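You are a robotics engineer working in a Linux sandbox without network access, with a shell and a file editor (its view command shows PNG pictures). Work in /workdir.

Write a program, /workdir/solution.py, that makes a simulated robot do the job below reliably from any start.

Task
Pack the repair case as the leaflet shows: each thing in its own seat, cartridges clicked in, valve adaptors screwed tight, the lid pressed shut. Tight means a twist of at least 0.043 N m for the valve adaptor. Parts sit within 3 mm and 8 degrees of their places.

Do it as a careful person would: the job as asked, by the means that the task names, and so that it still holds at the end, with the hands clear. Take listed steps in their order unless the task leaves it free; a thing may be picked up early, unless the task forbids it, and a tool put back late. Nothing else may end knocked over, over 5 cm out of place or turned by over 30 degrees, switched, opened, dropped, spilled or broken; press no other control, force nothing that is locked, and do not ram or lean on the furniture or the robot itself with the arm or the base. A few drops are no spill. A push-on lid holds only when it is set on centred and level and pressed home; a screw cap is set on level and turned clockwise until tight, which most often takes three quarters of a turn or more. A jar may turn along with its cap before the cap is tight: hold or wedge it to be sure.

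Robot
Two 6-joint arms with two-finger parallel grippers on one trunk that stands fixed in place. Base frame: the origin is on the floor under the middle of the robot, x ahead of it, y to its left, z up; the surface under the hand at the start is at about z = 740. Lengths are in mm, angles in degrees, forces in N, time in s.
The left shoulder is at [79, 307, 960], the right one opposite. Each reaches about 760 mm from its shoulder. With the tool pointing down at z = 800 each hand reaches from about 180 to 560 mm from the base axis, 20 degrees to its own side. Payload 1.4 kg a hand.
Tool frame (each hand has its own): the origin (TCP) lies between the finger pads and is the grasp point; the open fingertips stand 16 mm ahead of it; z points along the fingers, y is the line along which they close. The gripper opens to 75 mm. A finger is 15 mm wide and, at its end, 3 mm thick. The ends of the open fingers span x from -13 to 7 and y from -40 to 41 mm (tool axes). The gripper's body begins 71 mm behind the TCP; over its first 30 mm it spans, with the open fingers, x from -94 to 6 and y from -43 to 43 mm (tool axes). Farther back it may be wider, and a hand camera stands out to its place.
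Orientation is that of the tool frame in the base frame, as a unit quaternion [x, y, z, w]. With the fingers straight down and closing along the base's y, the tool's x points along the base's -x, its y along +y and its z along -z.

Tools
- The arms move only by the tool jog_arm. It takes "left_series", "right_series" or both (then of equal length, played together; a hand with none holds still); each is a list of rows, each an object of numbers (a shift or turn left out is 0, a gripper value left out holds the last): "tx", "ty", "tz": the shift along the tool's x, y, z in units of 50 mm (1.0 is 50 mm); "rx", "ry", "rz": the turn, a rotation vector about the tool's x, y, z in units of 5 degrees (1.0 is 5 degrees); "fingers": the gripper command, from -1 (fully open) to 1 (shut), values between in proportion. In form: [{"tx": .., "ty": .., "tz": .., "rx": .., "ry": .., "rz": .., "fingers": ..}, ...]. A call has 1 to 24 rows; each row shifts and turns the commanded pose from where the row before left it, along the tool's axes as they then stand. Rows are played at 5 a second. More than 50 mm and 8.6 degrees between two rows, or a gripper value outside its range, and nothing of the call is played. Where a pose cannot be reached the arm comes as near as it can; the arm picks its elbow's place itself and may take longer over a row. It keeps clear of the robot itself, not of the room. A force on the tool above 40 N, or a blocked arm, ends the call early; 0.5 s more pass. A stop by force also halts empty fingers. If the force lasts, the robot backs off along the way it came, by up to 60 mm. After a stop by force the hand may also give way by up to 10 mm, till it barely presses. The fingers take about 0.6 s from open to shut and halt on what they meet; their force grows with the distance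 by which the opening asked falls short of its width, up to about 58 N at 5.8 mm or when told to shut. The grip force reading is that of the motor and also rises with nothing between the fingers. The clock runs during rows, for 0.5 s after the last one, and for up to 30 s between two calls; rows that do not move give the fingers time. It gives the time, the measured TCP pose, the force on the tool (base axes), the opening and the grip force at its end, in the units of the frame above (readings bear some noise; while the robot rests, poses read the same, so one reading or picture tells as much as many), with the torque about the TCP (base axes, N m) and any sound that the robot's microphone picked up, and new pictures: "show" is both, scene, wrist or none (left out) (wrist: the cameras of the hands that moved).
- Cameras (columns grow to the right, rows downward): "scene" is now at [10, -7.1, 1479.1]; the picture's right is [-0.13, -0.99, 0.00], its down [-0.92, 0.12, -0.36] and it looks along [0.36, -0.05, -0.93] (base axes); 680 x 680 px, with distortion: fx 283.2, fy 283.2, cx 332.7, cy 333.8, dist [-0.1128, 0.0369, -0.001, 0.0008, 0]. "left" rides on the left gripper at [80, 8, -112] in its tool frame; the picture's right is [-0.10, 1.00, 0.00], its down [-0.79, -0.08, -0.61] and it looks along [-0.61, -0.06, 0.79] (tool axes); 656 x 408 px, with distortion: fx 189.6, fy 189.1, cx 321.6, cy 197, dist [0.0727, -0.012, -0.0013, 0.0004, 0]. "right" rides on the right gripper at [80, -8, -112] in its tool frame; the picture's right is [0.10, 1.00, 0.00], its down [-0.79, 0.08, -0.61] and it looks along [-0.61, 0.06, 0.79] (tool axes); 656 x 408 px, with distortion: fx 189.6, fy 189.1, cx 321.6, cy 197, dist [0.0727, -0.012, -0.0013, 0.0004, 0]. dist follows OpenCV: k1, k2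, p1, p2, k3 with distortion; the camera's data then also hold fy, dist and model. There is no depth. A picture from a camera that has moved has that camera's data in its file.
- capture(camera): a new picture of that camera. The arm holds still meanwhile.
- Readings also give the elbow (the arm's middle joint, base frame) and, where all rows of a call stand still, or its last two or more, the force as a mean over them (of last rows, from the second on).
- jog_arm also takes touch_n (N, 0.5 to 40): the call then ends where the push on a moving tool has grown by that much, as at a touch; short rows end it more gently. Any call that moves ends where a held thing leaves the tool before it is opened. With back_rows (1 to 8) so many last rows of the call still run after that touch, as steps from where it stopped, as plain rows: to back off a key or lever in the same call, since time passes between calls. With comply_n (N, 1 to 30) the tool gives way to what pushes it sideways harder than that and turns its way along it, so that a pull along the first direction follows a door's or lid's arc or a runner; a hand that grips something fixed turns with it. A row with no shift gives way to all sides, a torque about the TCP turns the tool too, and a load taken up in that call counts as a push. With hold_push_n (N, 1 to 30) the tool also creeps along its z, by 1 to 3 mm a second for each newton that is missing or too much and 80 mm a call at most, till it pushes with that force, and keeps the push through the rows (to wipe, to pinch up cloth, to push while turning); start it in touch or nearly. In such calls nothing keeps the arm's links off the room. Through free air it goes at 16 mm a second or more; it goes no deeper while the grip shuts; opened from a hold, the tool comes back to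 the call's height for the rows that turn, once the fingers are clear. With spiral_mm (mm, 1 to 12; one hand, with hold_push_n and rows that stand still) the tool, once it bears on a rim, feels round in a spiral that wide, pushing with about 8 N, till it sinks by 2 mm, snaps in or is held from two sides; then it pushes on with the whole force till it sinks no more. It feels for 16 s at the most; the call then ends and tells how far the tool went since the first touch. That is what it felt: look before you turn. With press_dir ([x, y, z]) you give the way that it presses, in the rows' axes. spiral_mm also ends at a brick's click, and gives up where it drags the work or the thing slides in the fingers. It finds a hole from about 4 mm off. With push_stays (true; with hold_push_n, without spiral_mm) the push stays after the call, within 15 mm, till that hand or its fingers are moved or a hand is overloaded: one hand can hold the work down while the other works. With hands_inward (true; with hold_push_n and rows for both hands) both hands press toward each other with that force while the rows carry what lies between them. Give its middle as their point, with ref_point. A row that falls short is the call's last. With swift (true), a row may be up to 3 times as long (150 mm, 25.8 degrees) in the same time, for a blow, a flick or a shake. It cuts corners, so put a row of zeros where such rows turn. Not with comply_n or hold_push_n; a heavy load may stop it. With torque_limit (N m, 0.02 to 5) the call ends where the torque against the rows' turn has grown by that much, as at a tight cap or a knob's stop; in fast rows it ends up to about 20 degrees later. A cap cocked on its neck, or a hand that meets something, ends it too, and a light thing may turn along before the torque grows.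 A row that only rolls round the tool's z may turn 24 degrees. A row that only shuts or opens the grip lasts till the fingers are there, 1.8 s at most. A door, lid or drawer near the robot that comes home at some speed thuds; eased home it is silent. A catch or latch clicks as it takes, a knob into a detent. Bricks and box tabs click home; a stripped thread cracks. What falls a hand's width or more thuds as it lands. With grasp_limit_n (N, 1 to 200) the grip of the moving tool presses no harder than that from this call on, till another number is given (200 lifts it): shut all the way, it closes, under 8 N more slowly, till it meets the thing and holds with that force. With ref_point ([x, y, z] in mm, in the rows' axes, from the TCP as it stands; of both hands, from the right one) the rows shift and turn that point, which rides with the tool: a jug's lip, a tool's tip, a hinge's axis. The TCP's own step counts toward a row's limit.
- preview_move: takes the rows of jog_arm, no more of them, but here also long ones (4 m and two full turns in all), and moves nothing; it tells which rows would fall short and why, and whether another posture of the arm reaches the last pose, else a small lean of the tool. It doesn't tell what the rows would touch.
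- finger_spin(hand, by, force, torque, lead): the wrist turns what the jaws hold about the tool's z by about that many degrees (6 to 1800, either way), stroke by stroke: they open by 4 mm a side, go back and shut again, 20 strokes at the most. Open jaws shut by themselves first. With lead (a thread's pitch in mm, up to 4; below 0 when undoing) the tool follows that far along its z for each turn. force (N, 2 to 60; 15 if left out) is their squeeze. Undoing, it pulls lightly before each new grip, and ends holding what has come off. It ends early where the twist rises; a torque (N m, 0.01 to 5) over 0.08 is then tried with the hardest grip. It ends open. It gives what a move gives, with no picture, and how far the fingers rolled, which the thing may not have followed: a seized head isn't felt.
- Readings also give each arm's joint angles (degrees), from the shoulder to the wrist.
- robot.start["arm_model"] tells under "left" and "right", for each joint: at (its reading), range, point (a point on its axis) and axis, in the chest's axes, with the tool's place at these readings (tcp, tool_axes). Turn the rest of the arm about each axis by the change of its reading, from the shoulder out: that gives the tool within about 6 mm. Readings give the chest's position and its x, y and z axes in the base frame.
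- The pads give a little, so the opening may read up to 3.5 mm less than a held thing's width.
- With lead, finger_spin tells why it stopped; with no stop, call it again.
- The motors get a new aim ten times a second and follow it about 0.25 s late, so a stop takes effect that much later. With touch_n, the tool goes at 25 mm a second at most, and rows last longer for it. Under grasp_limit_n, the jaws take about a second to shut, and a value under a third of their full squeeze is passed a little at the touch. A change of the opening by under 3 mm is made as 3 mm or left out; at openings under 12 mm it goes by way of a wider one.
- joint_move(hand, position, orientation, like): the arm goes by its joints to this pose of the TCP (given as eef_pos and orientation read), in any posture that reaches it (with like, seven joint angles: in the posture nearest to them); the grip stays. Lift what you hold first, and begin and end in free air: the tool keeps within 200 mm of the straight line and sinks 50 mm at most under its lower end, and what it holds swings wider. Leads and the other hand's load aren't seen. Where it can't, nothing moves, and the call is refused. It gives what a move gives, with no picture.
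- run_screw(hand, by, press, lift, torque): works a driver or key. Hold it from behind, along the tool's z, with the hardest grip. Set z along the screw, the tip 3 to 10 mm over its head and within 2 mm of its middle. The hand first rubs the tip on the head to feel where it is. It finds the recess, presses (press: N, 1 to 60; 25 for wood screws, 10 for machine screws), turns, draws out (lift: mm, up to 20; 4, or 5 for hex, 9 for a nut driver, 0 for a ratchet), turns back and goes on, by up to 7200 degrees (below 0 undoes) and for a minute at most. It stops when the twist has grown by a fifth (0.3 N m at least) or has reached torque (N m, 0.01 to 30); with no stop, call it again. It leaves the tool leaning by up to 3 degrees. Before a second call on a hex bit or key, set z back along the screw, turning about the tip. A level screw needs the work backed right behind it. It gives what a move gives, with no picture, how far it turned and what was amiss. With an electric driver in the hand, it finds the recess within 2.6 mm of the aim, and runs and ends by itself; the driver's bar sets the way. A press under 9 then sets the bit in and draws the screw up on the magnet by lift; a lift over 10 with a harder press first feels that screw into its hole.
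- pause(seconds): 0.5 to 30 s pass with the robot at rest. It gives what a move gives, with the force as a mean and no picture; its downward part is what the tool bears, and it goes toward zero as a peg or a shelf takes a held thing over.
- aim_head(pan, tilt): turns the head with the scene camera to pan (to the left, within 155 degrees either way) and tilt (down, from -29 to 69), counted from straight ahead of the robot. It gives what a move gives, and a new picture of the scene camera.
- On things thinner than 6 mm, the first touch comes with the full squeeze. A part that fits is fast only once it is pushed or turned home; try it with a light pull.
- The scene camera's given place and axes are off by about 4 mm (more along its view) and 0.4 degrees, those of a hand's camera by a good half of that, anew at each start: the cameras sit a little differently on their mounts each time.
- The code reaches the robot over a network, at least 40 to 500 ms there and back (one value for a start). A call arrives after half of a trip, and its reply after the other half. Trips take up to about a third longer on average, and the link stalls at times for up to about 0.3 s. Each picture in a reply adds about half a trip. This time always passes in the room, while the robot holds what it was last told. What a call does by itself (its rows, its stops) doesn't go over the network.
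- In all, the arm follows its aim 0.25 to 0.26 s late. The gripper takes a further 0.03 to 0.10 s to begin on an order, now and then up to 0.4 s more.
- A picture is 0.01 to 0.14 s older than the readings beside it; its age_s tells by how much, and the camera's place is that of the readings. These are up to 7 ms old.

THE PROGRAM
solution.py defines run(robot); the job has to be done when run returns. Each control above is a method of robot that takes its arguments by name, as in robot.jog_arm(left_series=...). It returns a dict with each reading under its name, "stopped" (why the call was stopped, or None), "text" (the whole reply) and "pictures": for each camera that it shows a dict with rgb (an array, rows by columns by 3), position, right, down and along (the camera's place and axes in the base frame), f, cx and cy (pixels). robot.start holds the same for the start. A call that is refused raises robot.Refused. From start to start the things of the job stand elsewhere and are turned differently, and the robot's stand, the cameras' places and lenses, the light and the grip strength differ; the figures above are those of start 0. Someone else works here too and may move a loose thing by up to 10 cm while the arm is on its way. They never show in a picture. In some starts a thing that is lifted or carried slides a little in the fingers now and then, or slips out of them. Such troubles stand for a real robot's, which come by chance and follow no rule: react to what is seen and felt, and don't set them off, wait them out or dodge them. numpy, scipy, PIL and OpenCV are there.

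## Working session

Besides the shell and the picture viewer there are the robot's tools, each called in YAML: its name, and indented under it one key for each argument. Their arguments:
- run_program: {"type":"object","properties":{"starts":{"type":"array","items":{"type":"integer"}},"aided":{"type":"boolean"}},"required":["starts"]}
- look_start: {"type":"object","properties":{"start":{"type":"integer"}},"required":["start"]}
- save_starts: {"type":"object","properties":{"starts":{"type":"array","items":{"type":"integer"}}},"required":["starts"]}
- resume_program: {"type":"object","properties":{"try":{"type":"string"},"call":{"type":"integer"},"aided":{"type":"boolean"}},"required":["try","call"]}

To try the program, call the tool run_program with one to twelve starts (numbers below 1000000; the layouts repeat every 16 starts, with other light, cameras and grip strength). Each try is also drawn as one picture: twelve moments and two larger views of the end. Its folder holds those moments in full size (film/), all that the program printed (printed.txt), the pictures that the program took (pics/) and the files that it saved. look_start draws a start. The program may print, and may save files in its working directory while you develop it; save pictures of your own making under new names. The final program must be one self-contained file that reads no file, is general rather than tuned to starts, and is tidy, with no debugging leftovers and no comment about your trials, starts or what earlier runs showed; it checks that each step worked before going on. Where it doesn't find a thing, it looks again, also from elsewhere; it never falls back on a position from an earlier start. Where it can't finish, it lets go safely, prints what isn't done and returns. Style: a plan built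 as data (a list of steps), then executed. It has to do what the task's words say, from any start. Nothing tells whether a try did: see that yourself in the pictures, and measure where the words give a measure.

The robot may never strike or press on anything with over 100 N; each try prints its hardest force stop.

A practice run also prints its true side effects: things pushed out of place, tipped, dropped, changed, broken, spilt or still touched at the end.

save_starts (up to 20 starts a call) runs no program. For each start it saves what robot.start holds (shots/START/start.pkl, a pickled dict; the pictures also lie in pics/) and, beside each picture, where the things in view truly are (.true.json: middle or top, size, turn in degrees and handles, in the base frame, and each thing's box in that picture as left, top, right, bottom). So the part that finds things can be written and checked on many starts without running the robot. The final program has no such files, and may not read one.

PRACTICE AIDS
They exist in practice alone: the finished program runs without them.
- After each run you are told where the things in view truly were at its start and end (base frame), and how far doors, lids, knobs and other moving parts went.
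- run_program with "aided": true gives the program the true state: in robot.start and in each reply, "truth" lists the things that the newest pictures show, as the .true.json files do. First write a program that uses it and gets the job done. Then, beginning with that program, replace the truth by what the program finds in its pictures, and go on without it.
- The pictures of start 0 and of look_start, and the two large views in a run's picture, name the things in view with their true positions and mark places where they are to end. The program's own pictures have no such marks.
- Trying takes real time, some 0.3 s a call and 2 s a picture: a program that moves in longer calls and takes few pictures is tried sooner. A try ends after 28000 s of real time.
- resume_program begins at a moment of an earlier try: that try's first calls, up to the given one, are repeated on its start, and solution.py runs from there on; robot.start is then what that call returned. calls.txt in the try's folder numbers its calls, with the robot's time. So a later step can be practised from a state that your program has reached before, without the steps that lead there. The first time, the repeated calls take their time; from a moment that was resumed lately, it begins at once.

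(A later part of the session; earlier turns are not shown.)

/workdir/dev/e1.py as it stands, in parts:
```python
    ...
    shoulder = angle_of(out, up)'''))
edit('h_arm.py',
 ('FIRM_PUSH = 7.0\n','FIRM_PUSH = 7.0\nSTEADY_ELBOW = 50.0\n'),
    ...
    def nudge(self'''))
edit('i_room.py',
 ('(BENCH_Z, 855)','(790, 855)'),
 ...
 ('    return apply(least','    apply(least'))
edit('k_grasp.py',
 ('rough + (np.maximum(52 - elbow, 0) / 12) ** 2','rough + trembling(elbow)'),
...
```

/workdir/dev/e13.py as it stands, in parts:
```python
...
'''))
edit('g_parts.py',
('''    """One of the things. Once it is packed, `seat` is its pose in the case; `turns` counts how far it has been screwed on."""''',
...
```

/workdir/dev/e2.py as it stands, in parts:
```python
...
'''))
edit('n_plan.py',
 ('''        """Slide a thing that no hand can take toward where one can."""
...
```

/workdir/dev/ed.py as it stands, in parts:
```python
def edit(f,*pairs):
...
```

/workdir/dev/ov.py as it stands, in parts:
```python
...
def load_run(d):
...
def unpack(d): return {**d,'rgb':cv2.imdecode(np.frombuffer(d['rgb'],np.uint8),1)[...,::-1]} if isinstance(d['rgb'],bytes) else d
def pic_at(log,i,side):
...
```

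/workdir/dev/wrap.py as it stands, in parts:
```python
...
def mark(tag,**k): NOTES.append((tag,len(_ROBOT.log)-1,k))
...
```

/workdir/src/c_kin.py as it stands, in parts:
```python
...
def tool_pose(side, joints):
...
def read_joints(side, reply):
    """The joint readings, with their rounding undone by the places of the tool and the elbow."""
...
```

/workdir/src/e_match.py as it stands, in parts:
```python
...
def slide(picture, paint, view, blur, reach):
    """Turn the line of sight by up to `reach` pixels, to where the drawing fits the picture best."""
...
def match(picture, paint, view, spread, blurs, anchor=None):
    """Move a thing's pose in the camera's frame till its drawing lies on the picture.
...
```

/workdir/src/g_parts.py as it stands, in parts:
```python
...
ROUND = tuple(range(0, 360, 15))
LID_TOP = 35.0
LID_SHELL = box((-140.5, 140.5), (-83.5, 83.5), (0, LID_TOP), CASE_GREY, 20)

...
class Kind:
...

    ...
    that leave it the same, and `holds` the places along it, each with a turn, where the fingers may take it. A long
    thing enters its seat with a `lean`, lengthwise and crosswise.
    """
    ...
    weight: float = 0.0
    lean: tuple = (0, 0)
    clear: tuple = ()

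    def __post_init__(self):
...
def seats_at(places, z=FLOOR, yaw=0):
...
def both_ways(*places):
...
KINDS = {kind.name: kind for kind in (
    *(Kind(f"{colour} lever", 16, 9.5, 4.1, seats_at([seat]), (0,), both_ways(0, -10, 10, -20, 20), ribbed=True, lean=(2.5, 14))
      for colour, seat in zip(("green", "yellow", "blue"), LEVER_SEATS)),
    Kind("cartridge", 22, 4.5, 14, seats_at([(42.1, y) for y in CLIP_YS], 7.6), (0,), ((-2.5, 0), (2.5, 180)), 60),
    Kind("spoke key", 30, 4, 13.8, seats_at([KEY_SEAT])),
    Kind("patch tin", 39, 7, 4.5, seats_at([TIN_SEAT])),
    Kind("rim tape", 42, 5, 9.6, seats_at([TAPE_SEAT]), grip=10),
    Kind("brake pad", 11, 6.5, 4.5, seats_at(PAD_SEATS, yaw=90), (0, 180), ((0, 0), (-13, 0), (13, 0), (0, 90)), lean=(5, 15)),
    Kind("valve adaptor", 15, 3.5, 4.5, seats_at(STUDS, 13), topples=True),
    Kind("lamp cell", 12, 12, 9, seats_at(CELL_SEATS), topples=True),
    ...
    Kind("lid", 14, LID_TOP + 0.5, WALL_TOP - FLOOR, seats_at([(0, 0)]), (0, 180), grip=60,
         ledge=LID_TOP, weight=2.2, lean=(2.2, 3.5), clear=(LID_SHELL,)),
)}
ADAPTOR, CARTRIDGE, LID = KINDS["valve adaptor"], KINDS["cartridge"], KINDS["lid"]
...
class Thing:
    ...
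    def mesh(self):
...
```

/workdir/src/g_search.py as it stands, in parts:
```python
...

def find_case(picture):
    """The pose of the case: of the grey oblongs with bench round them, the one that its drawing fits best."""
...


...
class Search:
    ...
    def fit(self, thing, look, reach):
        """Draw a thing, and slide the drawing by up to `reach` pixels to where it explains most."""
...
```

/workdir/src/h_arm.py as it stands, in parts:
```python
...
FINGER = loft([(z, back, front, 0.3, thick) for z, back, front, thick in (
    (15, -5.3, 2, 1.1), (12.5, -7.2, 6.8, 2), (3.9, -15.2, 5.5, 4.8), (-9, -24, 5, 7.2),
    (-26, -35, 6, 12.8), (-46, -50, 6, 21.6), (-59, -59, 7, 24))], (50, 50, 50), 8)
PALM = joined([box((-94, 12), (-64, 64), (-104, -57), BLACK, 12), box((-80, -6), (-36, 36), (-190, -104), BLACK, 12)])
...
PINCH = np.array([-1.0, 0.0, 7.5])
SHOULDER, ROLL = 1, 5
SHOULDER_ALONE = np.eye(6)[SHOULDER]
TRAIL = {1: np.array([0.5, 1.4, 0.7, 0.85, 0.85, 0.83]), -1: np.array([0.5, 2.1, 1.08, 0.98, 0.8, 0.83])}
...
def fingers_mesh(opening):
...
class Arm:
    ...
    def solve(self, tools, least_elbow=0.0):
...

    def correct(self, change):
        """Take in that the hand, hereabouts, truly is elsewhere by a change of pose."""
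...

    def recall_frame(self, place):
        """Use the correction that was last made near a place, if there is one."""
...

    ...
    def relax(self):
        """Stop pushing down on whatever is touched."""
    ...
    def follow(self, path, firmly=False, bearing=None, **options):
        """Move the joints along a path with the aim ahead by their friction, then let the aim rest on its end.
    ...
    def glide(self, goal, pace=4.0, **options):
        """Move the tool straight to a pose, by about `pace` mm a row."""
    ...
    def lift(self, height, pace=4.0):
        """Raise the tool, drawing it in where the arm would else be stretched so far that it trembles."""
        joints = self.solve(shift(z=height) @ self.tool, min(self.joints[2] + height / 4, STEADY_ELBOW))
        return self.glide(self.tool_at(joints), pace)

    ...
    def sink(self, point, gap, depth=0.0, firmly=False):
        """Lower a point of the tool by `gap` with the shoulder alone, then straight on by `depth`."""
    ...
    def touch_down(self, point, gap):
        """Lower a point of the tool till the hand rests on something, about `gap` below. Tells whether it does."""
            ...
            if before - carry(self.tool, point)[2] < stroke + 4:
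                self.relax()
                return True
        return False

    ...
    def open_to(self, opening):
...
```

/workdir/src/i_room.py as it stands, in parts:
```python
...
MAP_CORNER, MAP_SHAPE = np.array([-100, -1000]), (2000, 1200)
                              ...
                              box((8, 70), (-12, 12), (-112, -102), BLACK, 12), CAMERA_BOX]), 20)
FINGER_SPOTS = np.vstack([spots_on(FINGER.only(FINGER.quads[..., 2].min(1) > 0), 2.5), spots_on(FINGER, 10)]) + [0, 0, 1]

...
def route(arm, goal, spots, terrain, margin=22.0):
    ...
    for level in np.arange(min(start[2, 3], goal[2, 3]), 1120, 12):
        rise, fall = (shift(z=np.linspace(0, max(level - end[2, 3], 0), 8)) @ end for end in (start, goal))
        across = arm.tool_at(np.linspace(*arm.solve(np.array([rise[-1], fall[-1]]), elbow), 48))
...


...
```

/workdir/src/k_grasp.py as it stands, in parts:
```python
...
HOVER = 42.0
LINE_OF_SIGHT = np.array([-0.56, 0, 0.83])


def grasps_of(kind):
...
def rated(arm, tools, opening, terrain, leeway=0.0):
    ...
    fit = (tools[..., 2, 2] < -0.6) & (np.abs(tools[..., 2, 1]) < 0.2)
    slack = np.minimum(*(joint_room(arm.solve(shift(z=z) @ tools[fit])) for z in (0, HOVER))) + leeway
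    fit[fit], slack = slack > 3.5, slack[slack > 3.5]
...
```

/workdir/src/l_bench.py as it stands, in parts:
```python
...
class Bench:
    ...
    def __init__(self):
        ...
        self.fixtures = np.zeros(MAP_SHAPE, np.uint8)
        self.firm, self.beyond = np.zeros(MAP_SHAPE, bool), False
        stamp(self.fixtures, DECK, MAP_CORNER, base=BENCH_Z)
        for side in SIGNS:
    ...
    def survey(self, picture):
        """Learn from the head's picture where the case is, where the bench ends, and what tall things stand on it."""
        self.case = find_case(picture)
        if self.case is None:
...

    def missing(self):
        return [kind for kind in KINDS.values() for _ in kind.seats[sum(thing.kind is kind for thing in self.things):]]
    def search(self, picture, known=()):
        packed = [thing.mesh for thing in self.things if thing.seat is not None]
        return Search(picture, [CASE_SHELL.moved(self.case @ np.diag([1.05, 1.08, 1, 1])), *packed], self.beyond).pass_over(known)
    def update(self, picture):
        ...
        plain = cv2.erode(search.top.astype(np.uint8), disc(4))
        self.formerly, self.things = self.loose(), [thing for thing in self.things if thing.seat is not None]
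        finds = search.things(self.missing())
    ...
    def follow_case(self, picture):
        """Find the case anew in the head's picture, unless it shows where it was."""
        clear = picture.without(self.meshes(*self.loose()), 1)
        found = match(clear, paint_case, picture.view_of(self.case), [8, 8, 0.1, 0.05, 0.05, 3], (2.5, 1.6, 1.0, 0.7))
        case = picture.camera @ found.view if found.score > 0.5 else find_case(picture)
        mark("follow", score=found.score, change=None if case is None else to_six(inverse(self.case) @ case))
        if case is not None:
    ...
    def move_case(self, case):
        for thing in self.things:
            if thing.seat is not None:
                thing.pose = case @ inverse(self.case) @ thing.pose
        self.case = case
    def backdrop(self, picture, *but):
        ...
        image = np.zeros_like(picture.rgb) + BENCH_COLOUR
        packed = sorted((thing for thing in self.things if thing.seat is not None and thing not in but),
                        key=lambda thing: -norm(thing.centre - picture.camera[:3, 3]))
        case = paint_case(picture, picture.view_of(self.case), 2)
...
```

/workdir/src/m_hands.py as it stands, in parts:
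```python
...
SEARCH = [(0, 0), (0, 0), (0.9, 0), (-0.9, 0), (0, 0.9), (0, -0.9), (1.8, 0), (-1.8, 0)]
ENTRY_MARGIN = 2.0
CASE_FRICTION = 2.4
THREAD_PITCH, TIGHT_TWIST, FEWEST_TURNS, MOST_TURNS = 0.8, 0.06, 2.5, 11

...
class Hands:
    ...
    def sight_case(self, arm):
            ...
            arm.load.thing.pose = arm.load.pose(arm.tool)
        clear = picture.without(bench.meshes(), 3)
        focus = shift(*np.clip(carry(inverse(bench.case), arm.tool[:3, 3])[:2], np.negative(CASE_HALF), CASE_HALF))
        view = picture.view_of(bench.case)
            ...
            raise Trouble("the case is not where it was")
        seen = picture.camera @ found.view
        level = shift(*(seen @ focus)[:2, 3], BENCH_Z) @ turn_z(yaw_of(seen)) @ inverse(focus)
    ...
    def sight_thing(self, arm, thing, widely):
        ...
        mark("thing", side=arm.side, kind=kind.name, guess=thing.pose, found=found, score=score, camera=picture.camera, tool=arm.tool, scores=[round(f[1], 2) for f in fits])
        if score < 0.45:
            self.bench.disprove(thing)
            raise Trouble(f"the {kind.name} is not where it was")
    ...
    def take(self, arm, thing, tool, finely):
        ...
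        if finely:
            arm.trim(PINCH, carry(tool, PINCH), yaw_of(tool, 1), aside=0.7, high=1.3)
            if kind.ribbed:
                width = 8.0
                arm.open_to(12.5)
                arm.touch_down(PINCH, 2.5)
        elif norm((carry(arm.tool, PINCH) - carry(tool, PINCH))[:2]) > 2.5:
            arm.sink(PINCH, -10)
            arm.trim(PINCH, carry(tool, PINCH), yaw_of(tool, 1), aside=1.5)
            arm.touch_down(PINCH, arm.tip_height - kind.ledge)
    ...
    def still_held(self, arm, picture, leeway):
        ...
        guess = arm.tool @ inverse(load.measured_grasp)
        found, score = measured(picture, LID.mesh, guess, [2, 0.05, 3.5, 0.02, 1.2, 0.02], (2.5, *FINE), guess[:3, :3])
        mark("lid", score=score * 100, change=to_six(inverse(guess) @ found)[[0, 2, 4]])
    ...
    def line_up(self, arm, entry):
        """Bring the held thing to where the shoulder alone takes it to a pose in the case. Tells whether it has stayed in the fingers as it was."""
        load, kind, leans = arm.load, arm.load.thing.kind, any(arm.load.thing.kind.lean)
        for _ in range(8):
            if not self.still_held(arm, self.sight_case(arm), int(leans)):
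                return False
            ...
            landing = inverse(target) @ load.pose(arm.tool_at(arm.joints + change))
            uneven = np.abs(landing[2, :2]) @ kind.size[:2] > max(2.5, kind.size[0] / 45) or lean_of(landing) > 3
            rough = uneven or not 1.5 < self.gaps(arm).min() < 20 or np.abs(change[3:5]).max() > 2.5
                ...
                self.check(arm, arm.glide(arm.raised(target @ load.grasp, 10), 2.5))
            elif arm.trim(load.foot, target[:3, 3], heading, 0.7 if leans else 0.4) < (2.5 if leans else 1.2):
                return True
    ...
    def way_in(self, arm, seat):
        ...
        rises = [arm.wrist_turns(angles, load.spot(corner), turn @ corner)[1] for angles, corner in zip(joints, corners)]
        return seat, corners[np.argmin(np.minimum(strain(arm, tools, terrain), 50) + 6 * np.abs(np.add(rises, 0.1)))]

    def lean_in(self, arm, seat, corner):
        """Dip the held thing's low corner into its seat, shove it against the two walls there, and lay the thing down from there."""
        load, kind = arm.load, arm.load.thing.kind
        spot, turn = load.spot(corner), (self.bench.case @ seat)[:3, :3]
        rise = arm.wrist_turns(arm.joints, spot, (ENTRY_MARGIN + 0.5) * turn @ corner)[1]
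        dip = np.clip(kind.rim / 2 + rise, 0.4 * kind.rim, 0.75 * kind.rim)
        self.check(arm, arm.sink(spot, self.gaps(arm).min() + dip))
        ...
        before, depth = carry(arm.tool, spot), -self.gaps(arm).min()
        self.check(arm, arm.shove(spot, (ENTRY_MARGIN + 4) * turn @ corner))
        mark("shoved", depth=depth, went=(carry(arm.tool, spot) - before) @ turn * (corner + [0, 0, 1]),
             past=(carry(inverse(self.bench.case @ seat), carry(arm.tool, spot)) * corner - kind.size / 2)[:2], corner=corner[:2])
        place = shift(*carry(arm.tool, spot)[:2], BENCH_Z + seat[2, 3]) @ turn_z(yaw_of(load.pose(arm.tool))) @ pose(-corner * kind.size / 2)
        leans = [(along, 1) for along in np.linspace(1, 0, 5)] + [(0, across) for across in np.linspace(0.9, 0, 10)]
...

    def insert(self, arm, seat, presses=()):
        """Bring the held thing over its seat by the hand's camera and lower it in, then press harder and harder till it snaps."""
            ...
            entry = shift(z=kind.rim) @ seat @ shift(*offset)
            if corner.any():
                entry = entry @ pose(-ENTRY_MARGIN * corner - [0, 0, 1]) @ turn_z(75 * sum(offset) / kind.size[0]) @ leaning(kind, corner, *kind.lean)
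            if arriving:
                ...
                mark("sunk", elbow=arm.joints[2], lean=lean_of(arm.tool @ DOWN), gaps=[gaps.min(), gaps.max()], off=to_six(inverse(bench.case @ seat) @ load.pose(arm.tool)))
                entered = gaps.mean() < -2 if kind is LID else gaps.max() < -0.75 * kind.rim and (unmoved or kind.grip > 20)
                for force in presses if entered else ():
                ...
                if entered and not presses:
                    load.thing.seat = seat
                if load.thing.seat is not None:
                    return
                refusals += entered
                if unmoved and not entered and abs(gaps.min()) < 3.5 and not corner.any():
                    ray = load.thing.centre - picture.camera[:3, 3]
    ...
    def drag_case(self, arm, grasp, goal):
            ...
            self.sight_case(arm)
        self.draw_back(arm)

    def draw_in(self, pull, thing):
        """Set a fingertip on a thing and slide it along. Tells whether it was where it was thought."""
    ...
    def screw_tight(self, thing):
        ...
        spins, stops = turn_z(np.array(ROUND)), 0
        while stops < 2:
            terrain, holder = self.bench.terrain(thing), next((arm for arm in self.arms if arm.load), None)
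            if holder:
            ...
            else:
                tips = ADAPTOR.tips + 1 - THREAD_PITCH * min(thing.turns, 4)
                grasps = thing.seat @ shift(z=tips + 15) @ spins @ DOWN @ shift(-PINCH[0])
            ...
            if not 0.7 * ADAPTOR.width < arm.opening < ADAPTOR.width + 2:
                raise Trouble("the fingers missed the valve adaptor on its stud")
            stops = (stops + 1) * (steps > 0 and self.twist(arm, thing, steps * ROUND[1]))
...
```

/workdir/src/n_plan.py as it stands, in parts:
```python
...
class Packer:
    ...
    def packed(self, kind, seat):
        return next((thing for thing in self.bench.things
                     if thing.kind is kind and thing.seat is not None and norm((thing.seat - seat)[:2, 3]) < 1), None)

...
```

```bash
cd /workdir/dev; cat > fc.py <<'E'
from ov import *
import time
full=case_painter(joined([CASE_MESH]+[k.mesh.moved(s) for k in KINDS.values() if k is not LID for s in k.seats]))
things=[k.mesh.moved(s) for k in KINDS.values() if k is not LID for s in k.seats]
FINE=(1.6,1.0,0.7)
d=sys.argv[1]; log,notes=load_run(d); a=next(i for t,i,k in notes if t=='begin' and 'lid' in k['kind'])
rng=np.random.default_rng(0); n=0
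H=[(i,k) for t,i,k in notes if t=='held' and i>a]
for i,k in H[::int(sys.argv[2])]:
    P,r=pic_at(log,i,k['side']); P.camera=k['camera']; side=k['side']
    tool=k['camera']@inverse(inverse(tool_pose(side,read_joints(side,r)))@Picture(unpack(r['pictures'][side])).camera)
    P=P.without([PALM.moved(tool),fingers_mesh(14).moved(tool),LID.mesh.moved(k['found'])],2)
    out=[]
    for name,paint,Q,sp in (('old',paint_case,P.without([m.moved(k['case']) for m in things],3),[8,8,6,1.5,1.5,3]),('new',full,P,[8,8,6,1.5,1.5,3])):
        R=[]
        for pert in ([3,3,3,1,1,1],[-3,-3,-3,-1,-1,-1]):
            f=match(Q,paint,P.view_of(k['case']@from_six(np.array(pert,float))),sp,(3.0,*FINE)); R.append(to_six(inverse(k['case'])@P.camera@f.view))
        out.append(f"{name} {f.score:.2f} {np.mean(R,0)} sp{np.abs(R[0]-R[1])}")
    print(i,*out)
E
python3 fc.py ../runs/024_start14 11; python3 fc.py ../runs/024_start0 6;  python3 fc.py ../runs/024_start9 5
```

```text
1552 old 0.77 [-2.   0.3  0.4 -1.  -0.  -0. ] sp[0.2 0.2 0.2 0.6 0.  0. ] new 0.46 [-0.5  0.4  0.1 -1.3  0.1 -0. ] sp[0.  0.  0.  0.1 0.  0. ]
1597 old 0.82 [-2.4  0.   0.  -0.1 -0.  -0. ] sp[2.  0.2 0.1 0.3 0.  0. ] new 0.30 [ 4.9 -0.1 -0.1  0.3  0.  -0. ] sp[16.8  0.1  0.2  0.2  0.2  0. ]
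1678 old 0.77 [-2.6 -0.   0.1  0.1 -0.1  0. ] sp[2.1 0.1 0.1 0.3 0.  0. ] new 0.44 [ 1.5 -0.6 -0.9  1.7 -0.   0. ] sp[0.1 0.1 0.  0.1 0.1 0. ]
1719 old 0.81 [-1.8 -0.3 -0.2  0.6  0.  -0. ] sp[0.8 0.  0.  0.1 0.  0. ] new 0.45 [ 5.8  0.1 -0.1 -0.2  0.1  0. ] sp[0.3 0.1 0.1 0.1 0.  0. ]
1753 old 0.73 [-2.9  0.2  0.1 -0.4 -0.  -0. ] sp[5.2 0.3 0.2 0.6 0.  0. ] new 0.29 [ 1.7 -0.3 -0.2  0.7 -0.   0. ] sp[14.3  0.4  0.4  0.9  0.2  0. ]
1849 old 0.72 [-1.6 -0.4 -0.1  0.9 -0.  -0. ] sp[7.4 0.9 0.1 2.3 0.  0. ] new 0.22 [-2.   0.6  0.2 -1.6 -0.1 -0. ] sp[3.3 0.3 0.4 0.9 0.  0. ]
1883 old 0.52 [-5.4  0.5  0.6 -1.1  0.3 -0.1] sp[12.3  1.4  0.7  3.8  1.   0.4] new 0.16 [ 0.4  1.   0.9 -2.3  0.6 -0.3] sp[12.9  0.5  0.9  0.9  1.6  0.8]
1150 old 0.75 [ 1.9 -0.1  0.1  0.3  0.   0. ] sp[3.7 0.3 0.3 0.7 0.1 0.1] new 0.54 [ 0.   0.1 -0.4 -0.2 -0.1 -0.1] sp[0.  0.  0.  0.1 0.  0. ]
1191 old 0.70 [-0.3  0.2 -0.  -0.3  0.   0. ] sp[0.1 0.  0.  0.  0.  0. ] new 0.52 [-3.6  1.5 -0.7 -2.9 -0.2 -0.1] sp[0.1 0.1 0.  0.2 0.1 0. ]
1250 old 0.48 [-0.9 -0.9  3.2 -0.8  1.9  0.8] sp[0.  0.  0.1 0.  0.  0. ] new 0.49 [ 0.7  1.5 -2.7 -1.2 -1.7 -0.7] sp[0.  0.  0.1 0.  0.1 0. ]
1275 old 0.55 [ 0.8 -0.7 -1.8 -1.3 -1.3  0.9] sp[ 0.1  0.2 11.2 10.4  2.1  1.4] new 0.47 [ 0.3  0.3 -0.5 -0.8 -0.1  0.1] sp[0. 0. 0. 0. 0. 0.]
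1216 old 0.71 [-0.   0.2 -0.1 -0.4  0.  -0. ] sp[0.1 0.  0.  0.  0.  0. ] new 0.50 [ 0.3  0.1 -0.2 -0.1 -0.  -0.1] sp[0.  0.1 0.  0.1 0.  0. ]
1236 old 0.49 [-0.7 -1.  -1.7 -0.1 -1.4  0.8] sp[1.4 1.9 3.4 0.2 2.8 1.6] new 0.49 [ 0.3  0.1 -0.3 -0.2  0.  -0. ] sp[0.  0.  0.1 0.  0.1 0. ]
```

```bash
cd /workdir/dev; cat > fc2.py <<'E'
from ov import *
full=case_painter(joined([CASE_MESH]+[k.mesh.moved(s) for k in KINDS.values() if k is not LID for s in k.seats]))
things=[k.mesh.moved(s) for k in KINDS.values() if k is not LID for s in k.seats]
d=sys.argv[1]; log,notes=load_run(d); a=next(i for t,i,k in notes if t=='begin' and 'lid' in k['kind'])
H=[(i,k) for t,i,k in notes if t=='held' and i>a]
for i,k in H[int(sys.argv[2]):int(sys.argv[3])]:
    P,r=pic_at(log,i,k['side']); raw=P.camera.copy(); P.camera=k['camera']; side=k['side']
    tool=k['camera']@inverse(inverse(tool_pose(side,read_joints(side,r)))@raw)
    P=P.without([PALM.moved(tool),fingers_mesh(14).moved(tool),LID.mesh.moved(k['found'])],2)
    out=[]
    for name,paint,Q,sp,bl in (('old',paint_case,P.without([m.moved(k['case']) for m in things],3),[8,8,6,1.5,1.5,3],(3,1.6,1,.7)),('new',full,P,[8,8,3,.6,.6,3],(6,4,2.5,1.6,1))):
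        R=[]
        for pert in ([6,3,1,.3,.3,1],[-6,-3,-1,-.3,-.3,-1]):
            f=match(Q,paint,P.view_of(k['case']@from_six(np.array(pert,float))),sp,bl); s=raw@f.view; R.append([*carry(turn_z(-yaw_of(k['case'])),s[:3,3])-[0,0,740],yaw_of(s),*to_six(turn_z(-yaw_of(s))@s)[3:5]])
        R=np.array(R); out.append(f"{name} {f.score:.2f} {np.mean(R,0)} sp{np.abs(R[0]-R[1])[:2]}")
    tr=next((t for t in r.get('truth',[]) if 'case' in t['name']),None)
    print(i,*out, tr and carry(turn_z(-yaw_of(k['case'])),np.array(tr['centre']))[:2])
E
python3 fc2.py ../runs/024_start14 0 10; python3 fc2.py ../runs/024_start0 0 7;  python3 fc2.py ../runs/024_start9 0 5
```

```text
1552 old 0.75 [-163.  -409.7    3.    96.1   -3.    -3.2] sp[2.5 0.2] new 0.47 [-160.  -409.6    2.9   96.    -3.1   -2.9] sp[0.1 0. ] [-171.6 -403. ]
1554 old 0.76 [-165.3 -408.9    2.3   95.9   -1.5   -3.3] sp[2.6 0.1] new 0.44 [-161.5 -408.4    2.8   95.9   -2.4   -3.2] sp[0.1 0. ] [-171.1 -403.2]
1563 old 0.67 [-162.  -409.2    2.7   95.8   -2.3   -3.5] sp[5.7 0.1] new 0.43 [-160.2 -409.     2.8   95.9   -2.5   -3.4] sp[0.2 0. ] [-169.1 -404. ]
1565 old 0.82 [-165.3 -409.5    4.7   96.    -6.1   -3.2] sp[2.7 0.7] new 0.47 [-160.5 -410.7    4.2   96.    -3.5   -3.1] sp[0.  0.1] [-169.9 -403.7]
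1567 old 0.76 [-165.1 -408.8    3.    96.    -3.4   -3.1] sp[6.6 0.1] new 0.44 [-160.6 -409.     2.9   95.9   -3.    -2.9] sp[0.1 0.1] [-170.6 -403.4]
1569 old 0.76 [-168.9 -407.9    2.7   96.1   -2.9   -3.1] sp[4.4 0.1] new 0.47 [-161.1 -407.7    2.9   96.    -3.    -3. ] sp[0. 0.] [-171.8 -402.9]
1577 old 0.79 [-167.  -408.9    2.1   96.1   -2.4   -3.2] sp[6.6 0.1] new 0.47 [-160.6 -408.3    2.5   96.1   -3.    -3.1] sp[0.1 0. ] [-171.  -403.2]
1579 old 0.79 [-167.8 -408.6    5.5   96.    -7.7   -3.1] sp[8.3 0.4] new 0.47 [-160.8 -410.5    4.5   96.    -3.7   -3.2] sp[0. 0.] [-170.2 -404.6]
1581 old 0.79 [-174.7 -409.7    3.9   96.    -3.3   -3.2] sp[4.7 0.2] new 0.44 [-160.2 -409.5    4.5   96.    -2.9   -3.1] sp[0.2 0.2] [-170.4 -404.5]
1583 old 0.76 [-176.8 -410.     2.9   95.9   -3.    -3.1] sp[7.2 0.1] new 0.41 [-161.1 -409.7    3.6   95.9   -2.9   -3. ] sp[0.2 0. ] [-170.4 -404.5]
1150 old 0.75 [194.2 462.4  11.  -90.2   4.2   0.3] sp[4.1 0.2] new 0.54 [192.1 462.7  10.6 -90.3   3.7   0.1] sp[0. 0.] [195.6 453.7]
1152 old 0.77 [192.8 462.1  10.1 -90.3   3.9   0.2] sp[3.2 0.2] new 0.55 [191.4 462.3   9.7 -90.4   3.5   0.1] sp[0. 0.] [194.  454.4]
1160 old 0.62 [193.4 460.1  11.  -90.2   5.2   0.7] sp[2.6 0.5] new 0.51 [191.9 461.1  10.5 -90.5   3.9   0.5] sp[0.  0.1] [194.5 454.2]
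1172 old 0.72 [191.1 462.1  11.3 -90.5   5.    0.3] sp[5.4 0.4] new 0.55 [189.4 462.9  11.  -90.7   3.7   0.2] sp[0. 0.] [193.  455.4]
1174 old 0.77 [192.4 461.2  10.8 -90.3   4.9   0.3] sp[6.1 0.5] new 0.56 [190.1 461.8  10.4 -90.3   3.8   0.2] sp[0. 0.] [194.1 454.9]
1179 old 0.59 [192.8 459.3  10.9 -90.3   5.7   0.3] sp[3.7 1. ] new 0.50 [191.5 460.6  10.5 -90.6   3.8   0.2] sp[0. 0.] [194.2 454.8]
1191 old 0.71 [190.5 461.8  11.5 -90.6   5.6   0.5] sp[5.9 0.7] new 0.54 [188.8 462.8  11.2 -90.7   3.8   0.2] sp[0. 0.] [192.4 455.2]
1216 old 0.71 [239.8 449.    2.8 -89.1  -1.5  -0.9] sp[5.8 0.1] new 0.52 [237.2 449.    2.6 -89.2  -1.2  -1. ] sp[0.1 0. ] [232.4 454.4]
1218 old 0.78 [238.  449.7   2.6 -89.4  -1.5  -1.1] sp[2.1 0.2] new 0.54 [237.4 449.7   2.4 -89.5  -1.5  -1.1] sp[0. 0.] [231.1 455.1]
1226 old 0.76 [236.2 450.7   1.8 -89.6  -0.8  -0.9] sp[4.5 0.5] new 0.51 [234.1 451.    1.6 -89.6  -1.4  -0.9] sp[0. 0.] [229.3 456. ]
1228 old 0.80 [235.2 451.3   2.3 -89.6  -0.9  -0.7] sp[0. 0.] new 0.53 [235.1 451.5   2.  -89.7  -1.3  -1. ] sp[0. 0.] [229.6 455.9]
1230 old 0.77 [237.4 449.5   2.6 -89.4  -0.9  -1. ] sp[0. 0.] new 0.52 [237.3 449.8   2.3 -89.5  -1.4  -1. ] sp[0. 0.] [231.9 454.7]
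```

```bash
cd /workdir/dev; cat > fc3.py <<'E'
from ov import *
full=case_painter(joined([CASE_MESH]+[k.mesh.moved(s) for k in KINDS.values() if k is not LID for s in k.seats]))
things=[k.mesh.moved(s) for k in KINDS.values() if k is not LID for s in k.seats]
for d,ids in (('024_start14',(1664,1815,1945)),('024_start0',(1140,1250)),('024_start9',(1200,))):
    log,notes=load_run('../runs/'+d)
    for i in ids:
        P,r=pic_at(log,i,'scene'); tr=next((t for t in r.get('truth',[]) if 'case' in t['name']),None)
        if tr is None: continue
        c=shift(*tr['centre'][:2],740)@turn_z(tr['yaw']); out=[]
        for paint,Q in ((paint_case,P.without([m.moved(c) for m in things],1)),(full,P)):
            for pert in ([0,0,0,0,0,0],[8,-6,0,0,0,3],[40,-30,0,0,0,3],[0,0,0,0,0,180]):
                f=match(Q,paint,P.view_of(c@from_six(np.array(pert,float))),[8, 8, 0.1, 0.05, 0.05, 3], (2.5, 1.6, 1.0, 0.7)); out.append(f"{f.score:.2f}"+(str(to_six(inverse(c)@P.camera@f.view)[[0,1,5]]) if abs(pert[0])<10 and pert[5]<100 else ''))
            out.append('|')
        print(d,i,*out)
E
python3 fc3.py
```

```text
024_start14 1664 0.77[-5.4 -1.4 -0.3] 0.77[-5.4 -1.4 -0.3] 0.53 0.60 | 0.81[-4.3  0.4 -0.2] 0.81[-4.3  0.4 -0.2] 0.10 0.11 |
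024_start14 1815 0.74[-5.3 -1.5 -0.3] 0.74[-5.3 -1.5 -0.3] 0.50 0.58 | 0.79[-4.2  0.3 -0.3] 0.79[-4.2  0.3 -0.2] 0.12 0.10 |
024_start14 1945 0.76[-5.5 -1.6 -0.4] 0.76[-5.5 -1.6 -0.3] 0.53 0.60 | 0.80[-4.1  0.3 -0.2] 0.80[-4.1  0.3 -0.2] 0.11 0.11 |
024_start0 1140 0.66[1.1 5.1 0.3] 0.66[1.2 5.1 0.3] 0.13 0.56 | 0.82[ 0.5  2.5 -0. ] 0.82[ 0.6  2.5 -0. ] 0.10 0.16 |
024_start0 1250 0.62[ 1.2  4.7 -0. ] 0.62[1.4 4.7 0. ] 0.13 0.53 | 0.81[ 0.2  2.2 -0.3] 0.81[ 0.2  2.2 -0.3] 0.14 0.16 |
024_start9 1200 0.71[-0.3  3.9 -0. ] 0.71[-0.3  3.9  0. ] 0.07 0.63 | 0.76[-0.6  1.9 -0.2] 0.76[-0.6  1.9 -0.2] 0.13 0.17 |
```

```bash
cd /workdir/dev; cat ed.py; python3 ad.py adaptor ../runs/024_start{0,7,9,14} | cut -c1-420; grep -n "paint_case" ../src/*.py | cut -c1-150
```

```text
def edit(f,*pairs):
    f=f if f[0]=='/' else '/workdir/src/'+f
    s=open(f).read()
    for a,b in pairs:
        if isinstance(a,tuple):
            i=s.index(a[0]); j=s.index(a[1],i) if a[1] else len(s); s=s[:i]+b+s[j:]
        else:
            assert s.count(a)==1,(f,a,s.count(a)); s=s.replace(a,b)
    open(f,'w').write(s)
024_start0 
    tips0.1 tips2.5 L0.30 [-3.4 -0.6,0.2] L0.25 [3.2 -1.5,-0.5] [-3.1 -0.6,0.4] [0.1 -0.8,1.7] L0.33 [2.3 -0.0,-0.4] [-3.2 -0.7,0.6] TROUBLE s not go into its seat tips2.9 L0.39 [-3.6 -0.8,-0.5] t0.5(16) t1.2(16) t1.8(14) t2.4(14) t3.0(12) t3.7(12) t4.3(12) t4.9(12) t5.5(13) t6.1(12) t6.2!(13) t6.2!(14) 
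    tips0.0 tips0.1 tips2.4 L0.43 [-3.5 -0.7,-0.2] t0.5(16) t1.2(15) t1.8(15) t2.4(14) t3.0(13) t3.7(14) t4.3(12) t4.9(12) t5.5(13) t6.2(11) t6.8(10) t6.9!(12) t6.9!(13)
024_start7 
    tips0.2 tips4.0 L0.46 [-3.4 -0.0,-0.5] [-3.5 -0.0,-0.5] [-3.4 -0.1,-0.5] [-3.5 -0.1,-0.3] [-3.5 -0.1,0.4] t0.5(18) t1.2(15) t1.8(15) t2.4(17) t3.0(16) t3.7(15) t4.3(15) t4.9(14) t5.5(14) t6.1(12) t6.3!(15) t6.3!(14) 
    tips-0.2 tips0.3 tips-0.0 tips-0.1 tips2.5 L0.11 [-3.9 -0.5,-0.6] t0.5(16) t1.1(15) t1.7(16) t2.4(15) t3.0(15) t3.6(14) t4.2(14) t4.9(13) t5.5(14) t6.1(11) t6.1!(14) t6.2!(14)
024_start9 
    tips1.5 tips3.3 L0.73 [-2.4 -1.1,-0.4] [-2.5 0.8,-0.8] [3.1 2.5,0.4] [-3.1 0.7,-0.5] [3.2 1.0,1.4] [-0.9 -0.5,-1.3] [-2.1 0.8,-0.9] [3.1 0.0,-0.1] TROUBLE s not go into its seat tips2.6 L0.48 [-1.9 0.1,1.5] [-3.0 -1.4,-0.1] [3.1 -0.0,-0.9] [-3.1 -1.5,-0.0] [3.1 -0.8,-0.5] [-3.1 -1.4,-0.1] [3.3 0.9,-1.4] [-3.2 -1.9,0.4] TROUBLE s not go into its seat tips3.1 L0.51 [-4.9 0.2,-0.8] t0.5(15) t1.2(15) t1.8(15) t2.4(14
    tips0.2 tips0.1 tips2.7 L0.27 [-5.4 -0.2,0.3] t0.5(14) t1.2(15) t1.8(15) t2.4(15) t3.0(15) t3.7(13) t4.3(13) t4.9(12) t5.5(11) t6.1(13) t6.2!(14) t6.2!(13)
024_start14 
    tips2.9 L0.43 [-4.2 0.0,-0.4] t0.5(15) t1.2(16) t1.8(16) t2.4(12) t3.0(14) t3.7(14) t4.3(14) t4.9(13) t5.5(11) t6.2(12) t6.2!(13) t6.2!(13) 
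    tips0.6 tips3.8 L0.33 [-4.8 -0.0,-0.1] t0.5(15) t1.2(16) t1.8(16) t2.4(14) t3.0(13) t3.7(13) t4.3(13) t4.9(12) t5.5(13) t6.2(12) t6.2!(15) t6.2!(15)
../src/f_case.py:82:paint_case = case_painter(CASE_MESH)
../src/g_search.py:56:    found = max((match(picture, paint_case, picture.view_of(shift(*place, BENCH_Z) @ turn_z(yaw + flip)),
../src/l_bench.py:76:        found = match(clear, paint_case, picture.view_of(self.case), [8, 8, 0.1, 0.05, 0.05, 3], (2.5, 1.6, 1.0, 0.7))
../src/l_bench.py:93:        case = paint_case(picture, picture.view_of(self.case), 2)
../src/m_hands.py:122:            start = slide(picture, paint_case, picture.view_of(bench.case), 3, 45)
../src/m_hands.py:123:            return match(picture, paint_case, start, [30, 30, 30, 5, 5, 5], (4, 3, 2, *FINE))
../src/m_hands.py:152:        found = match(clear, paint_case, view, [8, 8, 6, 1.5, 1.5, 3], (3.0, *FINE))
../src/m_hands.py:155:                wide = match(clear, paint_case, slide(clear, paint_case, view, 4, reach), [30, 30, 10, 3, 3, 10], (6, 4, 3, 2, *
```

```bash
cd /workdir/dev; cp -r ../src ../src_024; cat > e30.py <<'E'
from ed import edit
edit('h_arm.py',
 ("(-26, -35, 6, 12.8), (-46, -50, 6, 21.6), (-59, -59, 7, 24))], (50, 50, 50), 8)","(-26, -35, 6, 12.8), (-46, -50, 6, 21.6), (-59, -59, 7, 24))], (50, 50, 50), 8).moved(shift(z=1))"),
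 ('''    def correct(self, change):''','''    def crowding(self, tools, spots):
        """How far tool poses have to move ahead for the robot, going by its own readings, to hold some spots clear of its deck."""
        x, y, z = np.moveaxis(carry(tool_pose(self.side, self.solve(tools) - self.offsets), spots), -1, 0)
        return np.where((790 < z) & (z < 861) & (np.abs(y) < 450), 170 - x, 0).max(-1, initial=0)

    def upward(self, tool, heights):
        """The tool at growing heights over a pose, on a way that bends round the deck."""
        tools = shift(z=heights) @ tool
        return shift(np.maximum.accumulate(self.crowding(tools, finger_spots(self.opening)))) @ tools

    def correct(self, change):'''),
 ("joints = self.solve(shift(z=height) @ self.tool, min(","joints = self.solve(self.upward(self.tool, [height])[0], min("),
 ('''                self.relax()
                return True''','''                self.relax()
                return self.in_step'''),
)
edit('i_room.py',
 ("spots_on(FINGER, 10)]) + [0, 0, 1]","spots_on(FINGER, 10)])"),
 ("rise, fall = (shift(z=np.linspace(0, max(level - end[2, 3], 0), 8)) @ end for end in (start, goal))",
  "rise, fall = (arm.upward(end, np.linspace(0, max(level - end[2, 3], 0), 8)) for end in (start, goal))"),
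)
edit('k_grasp.py',
 ('''    slack = np.minimum(*(joint_room''','''    near = fit & (tools[..., 0, 3] < 270)
    fit[near] = arm.crowding(tools[near], np.vstack([BODY_SPOTS, finger_spots(np.max(opening) + 8)[::4]])) <= 2 * leeway
    slack = np.minimum(*(joint_room'''),
)
edit('g_parts.py',
 ('''    thing enters its seat with a `lean`, lengthwise and crosswise.''','''    thing enters its seat with a `lean`, lengthwise and crosswise, and with its low corner a `margin` away from the walls.'''),
 ("    lean: tuple = (0, 0)\n","    lean: tuple = (0, 0)\n    margin: float = 0.0\n"),
 ("both_ways(0, -10, 10, -20, 20), ribbed=True, lean=(2.5, 14))","both_ways(0, -10, 10, -20, 20),\n           ledge=0, ribbed=True, lean=(2.5, 14), margin=2)".replace("ledge=0, ","")),
 ("((0, 0), (-13, 0), (13, 0), (0, 90)), lean=(5, 15)),","((0, 0), (-13, 0), (13, 0), (0, 90)),\n         lean=(5, 15), margin=2),"),
 ("15, 3.5, 4.5, seats_at(STUDS, 13)","15, 3.5, 3.4, seats_at(STUDS, 14.1)"),
 ("lean=(2.2, 3.5), clear","lean=(2.2, 7), margin=4.5, clear"),
 ("LID_TOP = 35.0\n","LID_TOP, LEVER_TOP = 35.0, 7.0\n"),
)
edit('g_search.py',
 ("def find_case(picture):","def find_case(picture, paint):"),
 ("match(picture, paint_case, picture.view_of(shift(*place","match(picture, paint, picture.view_of(shift(*place"),
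)
edit('l_bench.py',
 ("self.case = find_case(picture)","self.case = find_case(picture, paint_case)"),
 ("        self.firm, self.beyond = np.zeros(MAP_SHAPE, bool), False\n","        self.firm, self.beyond, self.painters = np.zeros(MAP_SHAPE, bool), False, {}\n"),
 ('''    def missing(self):''','''    def packed(self):
        return [thing for thing in self.things if thing.seat is not None]

    def painter(self):
        """A function that paints the case with the things that are packed in it."""
        packed = tuple(self.packed())
        if packed not in self.painters:
            self.painters = {packed: case_painter(joined([CASE_MESH, *(thing.kind.mesh.moved(thing.seat) for thing in packed)]))}
        return self.painters[packed]

    def missing(self):'''),
 ("packed = [thing.mesh for thing in self.things if thing.seat is not None]","packed = [thing.mesh for thing in self.packed()]"),
 ("self.loose(), [thing for thing in self.things if thing.seat is not None]","self.loose(), self.packed()"),
 (('        clear = picture.without(self.meshes(*self.loose()), 1)','        mark("follow"'),
  '''        found = match(picture, self.painter(), picture.view_of(self.case), [8, 8, 0.1, 0.05, 0.05, 3], (4, 2.5, 1.6, 1.0, 0.7))
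        case = picture.camera @ found.view if found.score > 0.5 else find_case(picture, self.painter())
'''),
 ('''        for thing in self.things:
            if thing.seat is not None:
                thing.pose =''','''        for thing in self.packed():
            thing.pose ='''),
 ('''        packed = sorted((thing for thing in self.things if thing.seat is not None and thing not in but),
                        key=lambda thing: -norm(thing.centre - picture.camera[:3, 3]))''',
  '''        packed = sorted((thing for thing in self.packed() if thing not in but), key=lambda thing: -norm(thing.centre - picture.camera[:3, 3]))'''),
)
edit('m_hands.py',
 ("ENTRY_MARGIN = 2.0\n","LID_OVERSHOOT = 14.0\n"),
 ("THREAD_PITCH, TIGHT_TWIST, FEWEST_TURNS, MOST_TURNS = 0.8, 0.06, 2.5, 11","THREAD_PITCH, TIGHT_TWIST, FEWEST_TURNS, USUAL_TURNS, MOST_TURNS = 0.6, 0.06, 2.5, 5, 11"),
 (('        clear = picture.without(bench.meshes(), 3)\n        focus','        seen = picture.camera @ found.view'),
  '''        clear, paint, view = picture.without(bench.meshes(*bench.packed()), 3), bench.painter(), picture.view_of(bench.case)
        found = match(clear, paint, view, [8, 8, 4, 0.7, 0.7, 3], (6, 4, 2.5, 1.6))
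        for reach in (30, 80):
            if found.score < 0.4:
                wide = match(clear, paint, slide(clear, paint, view, 4, reach), [30, 30, 10, 3, 3, 10], (6, 4, 3, 2.5, 1.6))
                found = wide if wide.score > found.score + 0.03 else found
        rough = found
        if found.score < 0.25:
            raise Trouble("the case is not where it was")
        if not (arm.load and arm.load.thing.kind is LID):
            found = match(picture.without(bench.meshes(), 3), paint_case, found.view, [2, 2, 3, 1, 1, 1], FINE)
        focus = shift(*np.clip(carry(inverse(bench.case), arm.tool[:3, 3])[:2], np.negative(CASE_HALF), CASE_HALF))
        mark("case", score=found.score, rough=rough.score * 10, change=to_six(inverse(focus) @ inverse(view) @ found.view @ focus),
             refined=to_six(inverse(focus) @ inverse(rough.view) @ found.view @ focus)[:3])
'''),
 ("        if score < 0.45:\n            self.bench.disprove(thing)","        if score < (0.45 if widely else 0.25):\n            self.bench.disprove(thing)"),
 ('''aside=0.7, high=1.3)
            if kind.ribbed:
                width = 8.0
                arm.open_to(12.5)
                arm.touch_down(PINCH, 2.5)
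''','''aside=0.7, high=1.3)
            self.check(arm, arm.in_step and norm(carry(arm.tool, PINCH) - carry(tool, PINCH)) < 5)
            if kind.ribbed:
                width = 8.0
                arm.open_to(12.5)
                arm.touch_down(PINCH, 2.5)
                arm.correct(shift(z=np.clip(LEVER_TOP - arm.tip_height, -3, 3)))
'''),
 ("[2, 0.05, 3.5, 0.02, 1.2, 0.02]","[3, 0.05, 3.5, 0.02, 0.02, 0.02]"),
 ('''load, kind, leans = arm.load, arm.load.thing.kind, any(arm.load.thing.kind.lean)''','''load, kind = arm.load, arm.load.thing.kind'''),
 ("self.sight_case(arm), int(leans)):","self.sight_case(arm), int(kind.margin > 0)):"),
 ("> max(2.5, kind.size[0] / 45) or","> (10 if kind is LID else 2.5) or"),
 ("heading, 0.7 if leans else 0.4) < (2.5 if leans else 1.2):","heading, max(0.4, kind.margin / 3)) < 1.2 + 0.65 * kind.margin:"),
 ('''        return seat, corners[np.argmin(np.minimum(strain(arm, tools, terrain), 50) + 6 * np.abs(np.add(rises, 0.1)))]''',
  '''        cramped = 20 * (corners @ seat[0, :3] > 0) if kind is LID else 6 * np.abs(np.add(rises, 0.1))
        return seat, corners[np.argmin(np.minimum(strain(arm, tools, terrain), 50) + cramped)]

    def lay_down(self, arm, seat, corner, leans, push):
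        """Take the held thing through some leans about its low corner, which stays where it is and is pushed as given."""
        load, kind = arm.load, arm.load.thing.kind
        place = shift(*carry(arm.tool, load.spot(corner))[:2], BENCH_Z + seat[2, 3]) @ turn_z(yaw_of(load.pose(arm.tool)))
        tools = place @ pose(-corner * kind.size / 2) @ np.array([leaning(kind, corner, *np.multiply(lean, kind.lean)) for lean in leans])
        self.check(arm, arm.follow(arm.solve(tools @ load.grasp), firmly=leans[-1] == (0, 0), bearing=(load.foot, push)))

    def slide_in(self, arm, seat, corner):
        """Stand the lid's low corner in the case, slide it to the end wall and then to the long wall, laying it down after each."""
        load, ways = arm.load, (self.bench.case @ seat)[:3, :2].T * corner[:2, None]
        self.check(arm, arm.sink(load.spot(corner), self.gaps(arm).min() + 5, firmly=True))
        mark("stood", gaps=[self.gaps(arm).min(), self.gaps(arm).max()], past=(carry(inverse(self.bench.case @ seat), carry(arm.tool, load.spot(corner))) * corner - LID.size / 2)[:2], corner=corner[:2])
        for way, leans in zip(ways, (LENGTHWISE_DOWN, CROSSWISE_DOWN)):
            self.check(arm, arm.glide(pose(way * (LID.margin + LID_OVERSHOOT)) @ arm.tool, 2.5, bearing=(load.foot, [0, 0, -3])))
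            mark("slid", gaps=[self.gaps(arm).min(), self.gaps(arm).max()], past=(carry(inverse(self.bench.case @ seat), carry(arm.tool, load.spot(corner))) * corner - LID.size / 2)[:2],
                 off=to_six(inverse(self.bench.case @ seat) @ load.pose(arm.tool))[3:])
            self.lay_down(arm, seat, corner, leans, way - [0, 0, 4])
            mark("laid", gaps=[self.gaps(arm).min(), self.gaps(arm).max()], past=(carry(inverse(self.bench.case @ seat), carry(arm.tool, load.spot(corner))) * corner - LID.size / 2)[:2],
                 off=to_six(inverse(self.bench.case @ seat) @ load.pose(arm.tool))[3:])'''),
 ("CASE_FRICTION = 2.4\n","LENGTHWISE_DOWN, CROSSWISE_DOWN = [(share / 4, 1) for share in range(4, -1, -1)], [(0, share / 10) for share in range(9, -1, -1)]\nCASE_FRICTION = 2.4\n"),
 ("(ENTRY_MARGIN + 0.5) * turn","(kind.margin + 0.5) * turn"),
 ("np.clip(kind.rim / 2 + rise, 0.4 * kind.rim, 0.75 * kind.rim)","np.clip(0.7 * kind.rim + rise, 0.55 * kind.rim, 0.8 * kind.rim)"),
 ("(ENTRY_MARGIN + 4) * turn","(kind.margin + 4) * turn"),
 (('        place = shift(*carry(arm.tool, spot)[:2], BENCH_Z + seat[2, 3])','    def insert('),
  '''        self.lay_down(arm, seat, corner, LENGTHWISE_DOWN + CROSSWISE_DOWN, 0.8 * turn @ corner - [0, 0, 3])

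'''),
 ("pose(-ENTRY_MARGIN * corner","pose(-kind.margin * corner"),
 ('''                if corner.any():
                    self.lean_in(arm, seat, corner)''','''                if corner.any():
                    (self.slide_in if kind is LID else self.lean_in)(arm, seat, corner)'''),
 ("entered = gaps.mean() < -2 if kind is LID else gaps.max() < -0.75 * kind.rim and","entered = gaps.mean() < -1.5 if kind is LID else gaps.max() < -0.6 * kind.rim and"),
 ('''                    load.thing.seat = seat
''','''                    load.thing.seat = seat
                    arm.deepen(-0.4 * np.clip(gaps.mean() + kind.rim + 0.3, -2.5, 2.5) * (kind is not ADAPTOR))
'''),
 ("refusals += entered\n","refusals += entered + 2 * (gaps.min() > 4)\n"),
 ("        while stops < 2:\n","        while stops < (2 if thing.turns > USUAL_TURNS else 4):\n"),
 ("tips = ADAPTOR.tips + 1 - THREAD_PITCH * min(thing.turns, 4)","tips = ADAPTOR.tips - THREAD_PITCH * thing.turns"),
 ('''                raise Trouble("the fingers missed the valve adaptor on its stud")''','''                self.draw_back(arm)
                self.check_packed(arm, thing)
                raise Trouble("the fingers missed the valve adaptor on its stud")'''),
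)
edit('k_grasp.py',("LINE_OF_SIGHT = np.array([-0.56, 0, 0.83])\n",""))
edit('h_arm.py',("SHOULDER, ROLL = 1, 5\n","LINE_OF_SIGHT = np.array([-0.56, 0, 0.83])\nSHOULDER, ROLL = 1, 5\n"),
 ('''    def recall_frame(self, place):''','''    def deepen(self, depth):
        """Take in that the camera truly sits lower over the fingertips, along its line of sight to them."""
        self.mount = pose(depth * LINE_OF_SIGHT / LINE_OF_SIGHT[2]) @ self.mount

    def recall_frame(self, place):'''))
edit('n_plan.py',("""        return next((thing for thing in self.bench.things
                     if thing.kind is kind and thing.seat is not None and norm((thing.seat - seat)[:2, 3]) < 1), None)""",
"""        return next((thing for thing in self.bench.packed() if thing.kind is kind and norm((thing.seat - seat)[:2, 3]) < 1), None)"""))
E
python3 e30.py && grep -n "FINGER_SPOTS =" ../src/i_room.py && cd .. && ./build.sh dev/yrun.py | tail -4; grep -n "find_case\|def " dev/dry.py | head -30
```

```text
16:FINGER_SPOTS = np.vstack([spots_on(FINGER.only(FINGER.quads[..., 2].min(1) > 0), 2.5), spots_on(FINGER, 10)])
attr? self ground 909
attr? self level 979
attr? self ground 908
attr? self level 933
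19:def short(k): return k.name.split()[0 if 'lever' in k.name else -1][:3]
21:    def head_picture(s): pass
22:    def take_stock(s): pass
23:    def take(s,arm,t,tool,finely):
25:    def set_down(s,arm,tool,rest): arm.load.thing.pose=rest; arm.load=None; s.o[-1]+='>'
26:    def insert(s,arm,seat,presses=()):
28:    def let_go(s,arm): t=arm.load.thing; arm.load=None; return t
29:    def check_packed(s,a,t): pass
30:    def draw_back(s,a): pass
31:    def drag_case(s,arm,grasp,goal): s.o.append(f"DRAG{arm.side[0]}{lean_of(grasp@DOWN):.0f}{np.r_[(goal-s.bench.case)[:2,3],wrapped(yaw_of(goal)-yaw_of(s.bench.case))]}"); s.bench.move_case(goal)
32:    def draw_in(s,p,t): s.o.append(f"PULL{short(t.kind)}{t.centre[:2]}{p.arm.side[0]}{lean_of(p.tool@DOWN):.0f}/{p.arm.solve(p.tool)[2]:.0f}{p.way[:2]}"); t.pose=pose(p.way)@t.pose; return True
33:    def screw_tight(s,t):
36:def setup(s):
```

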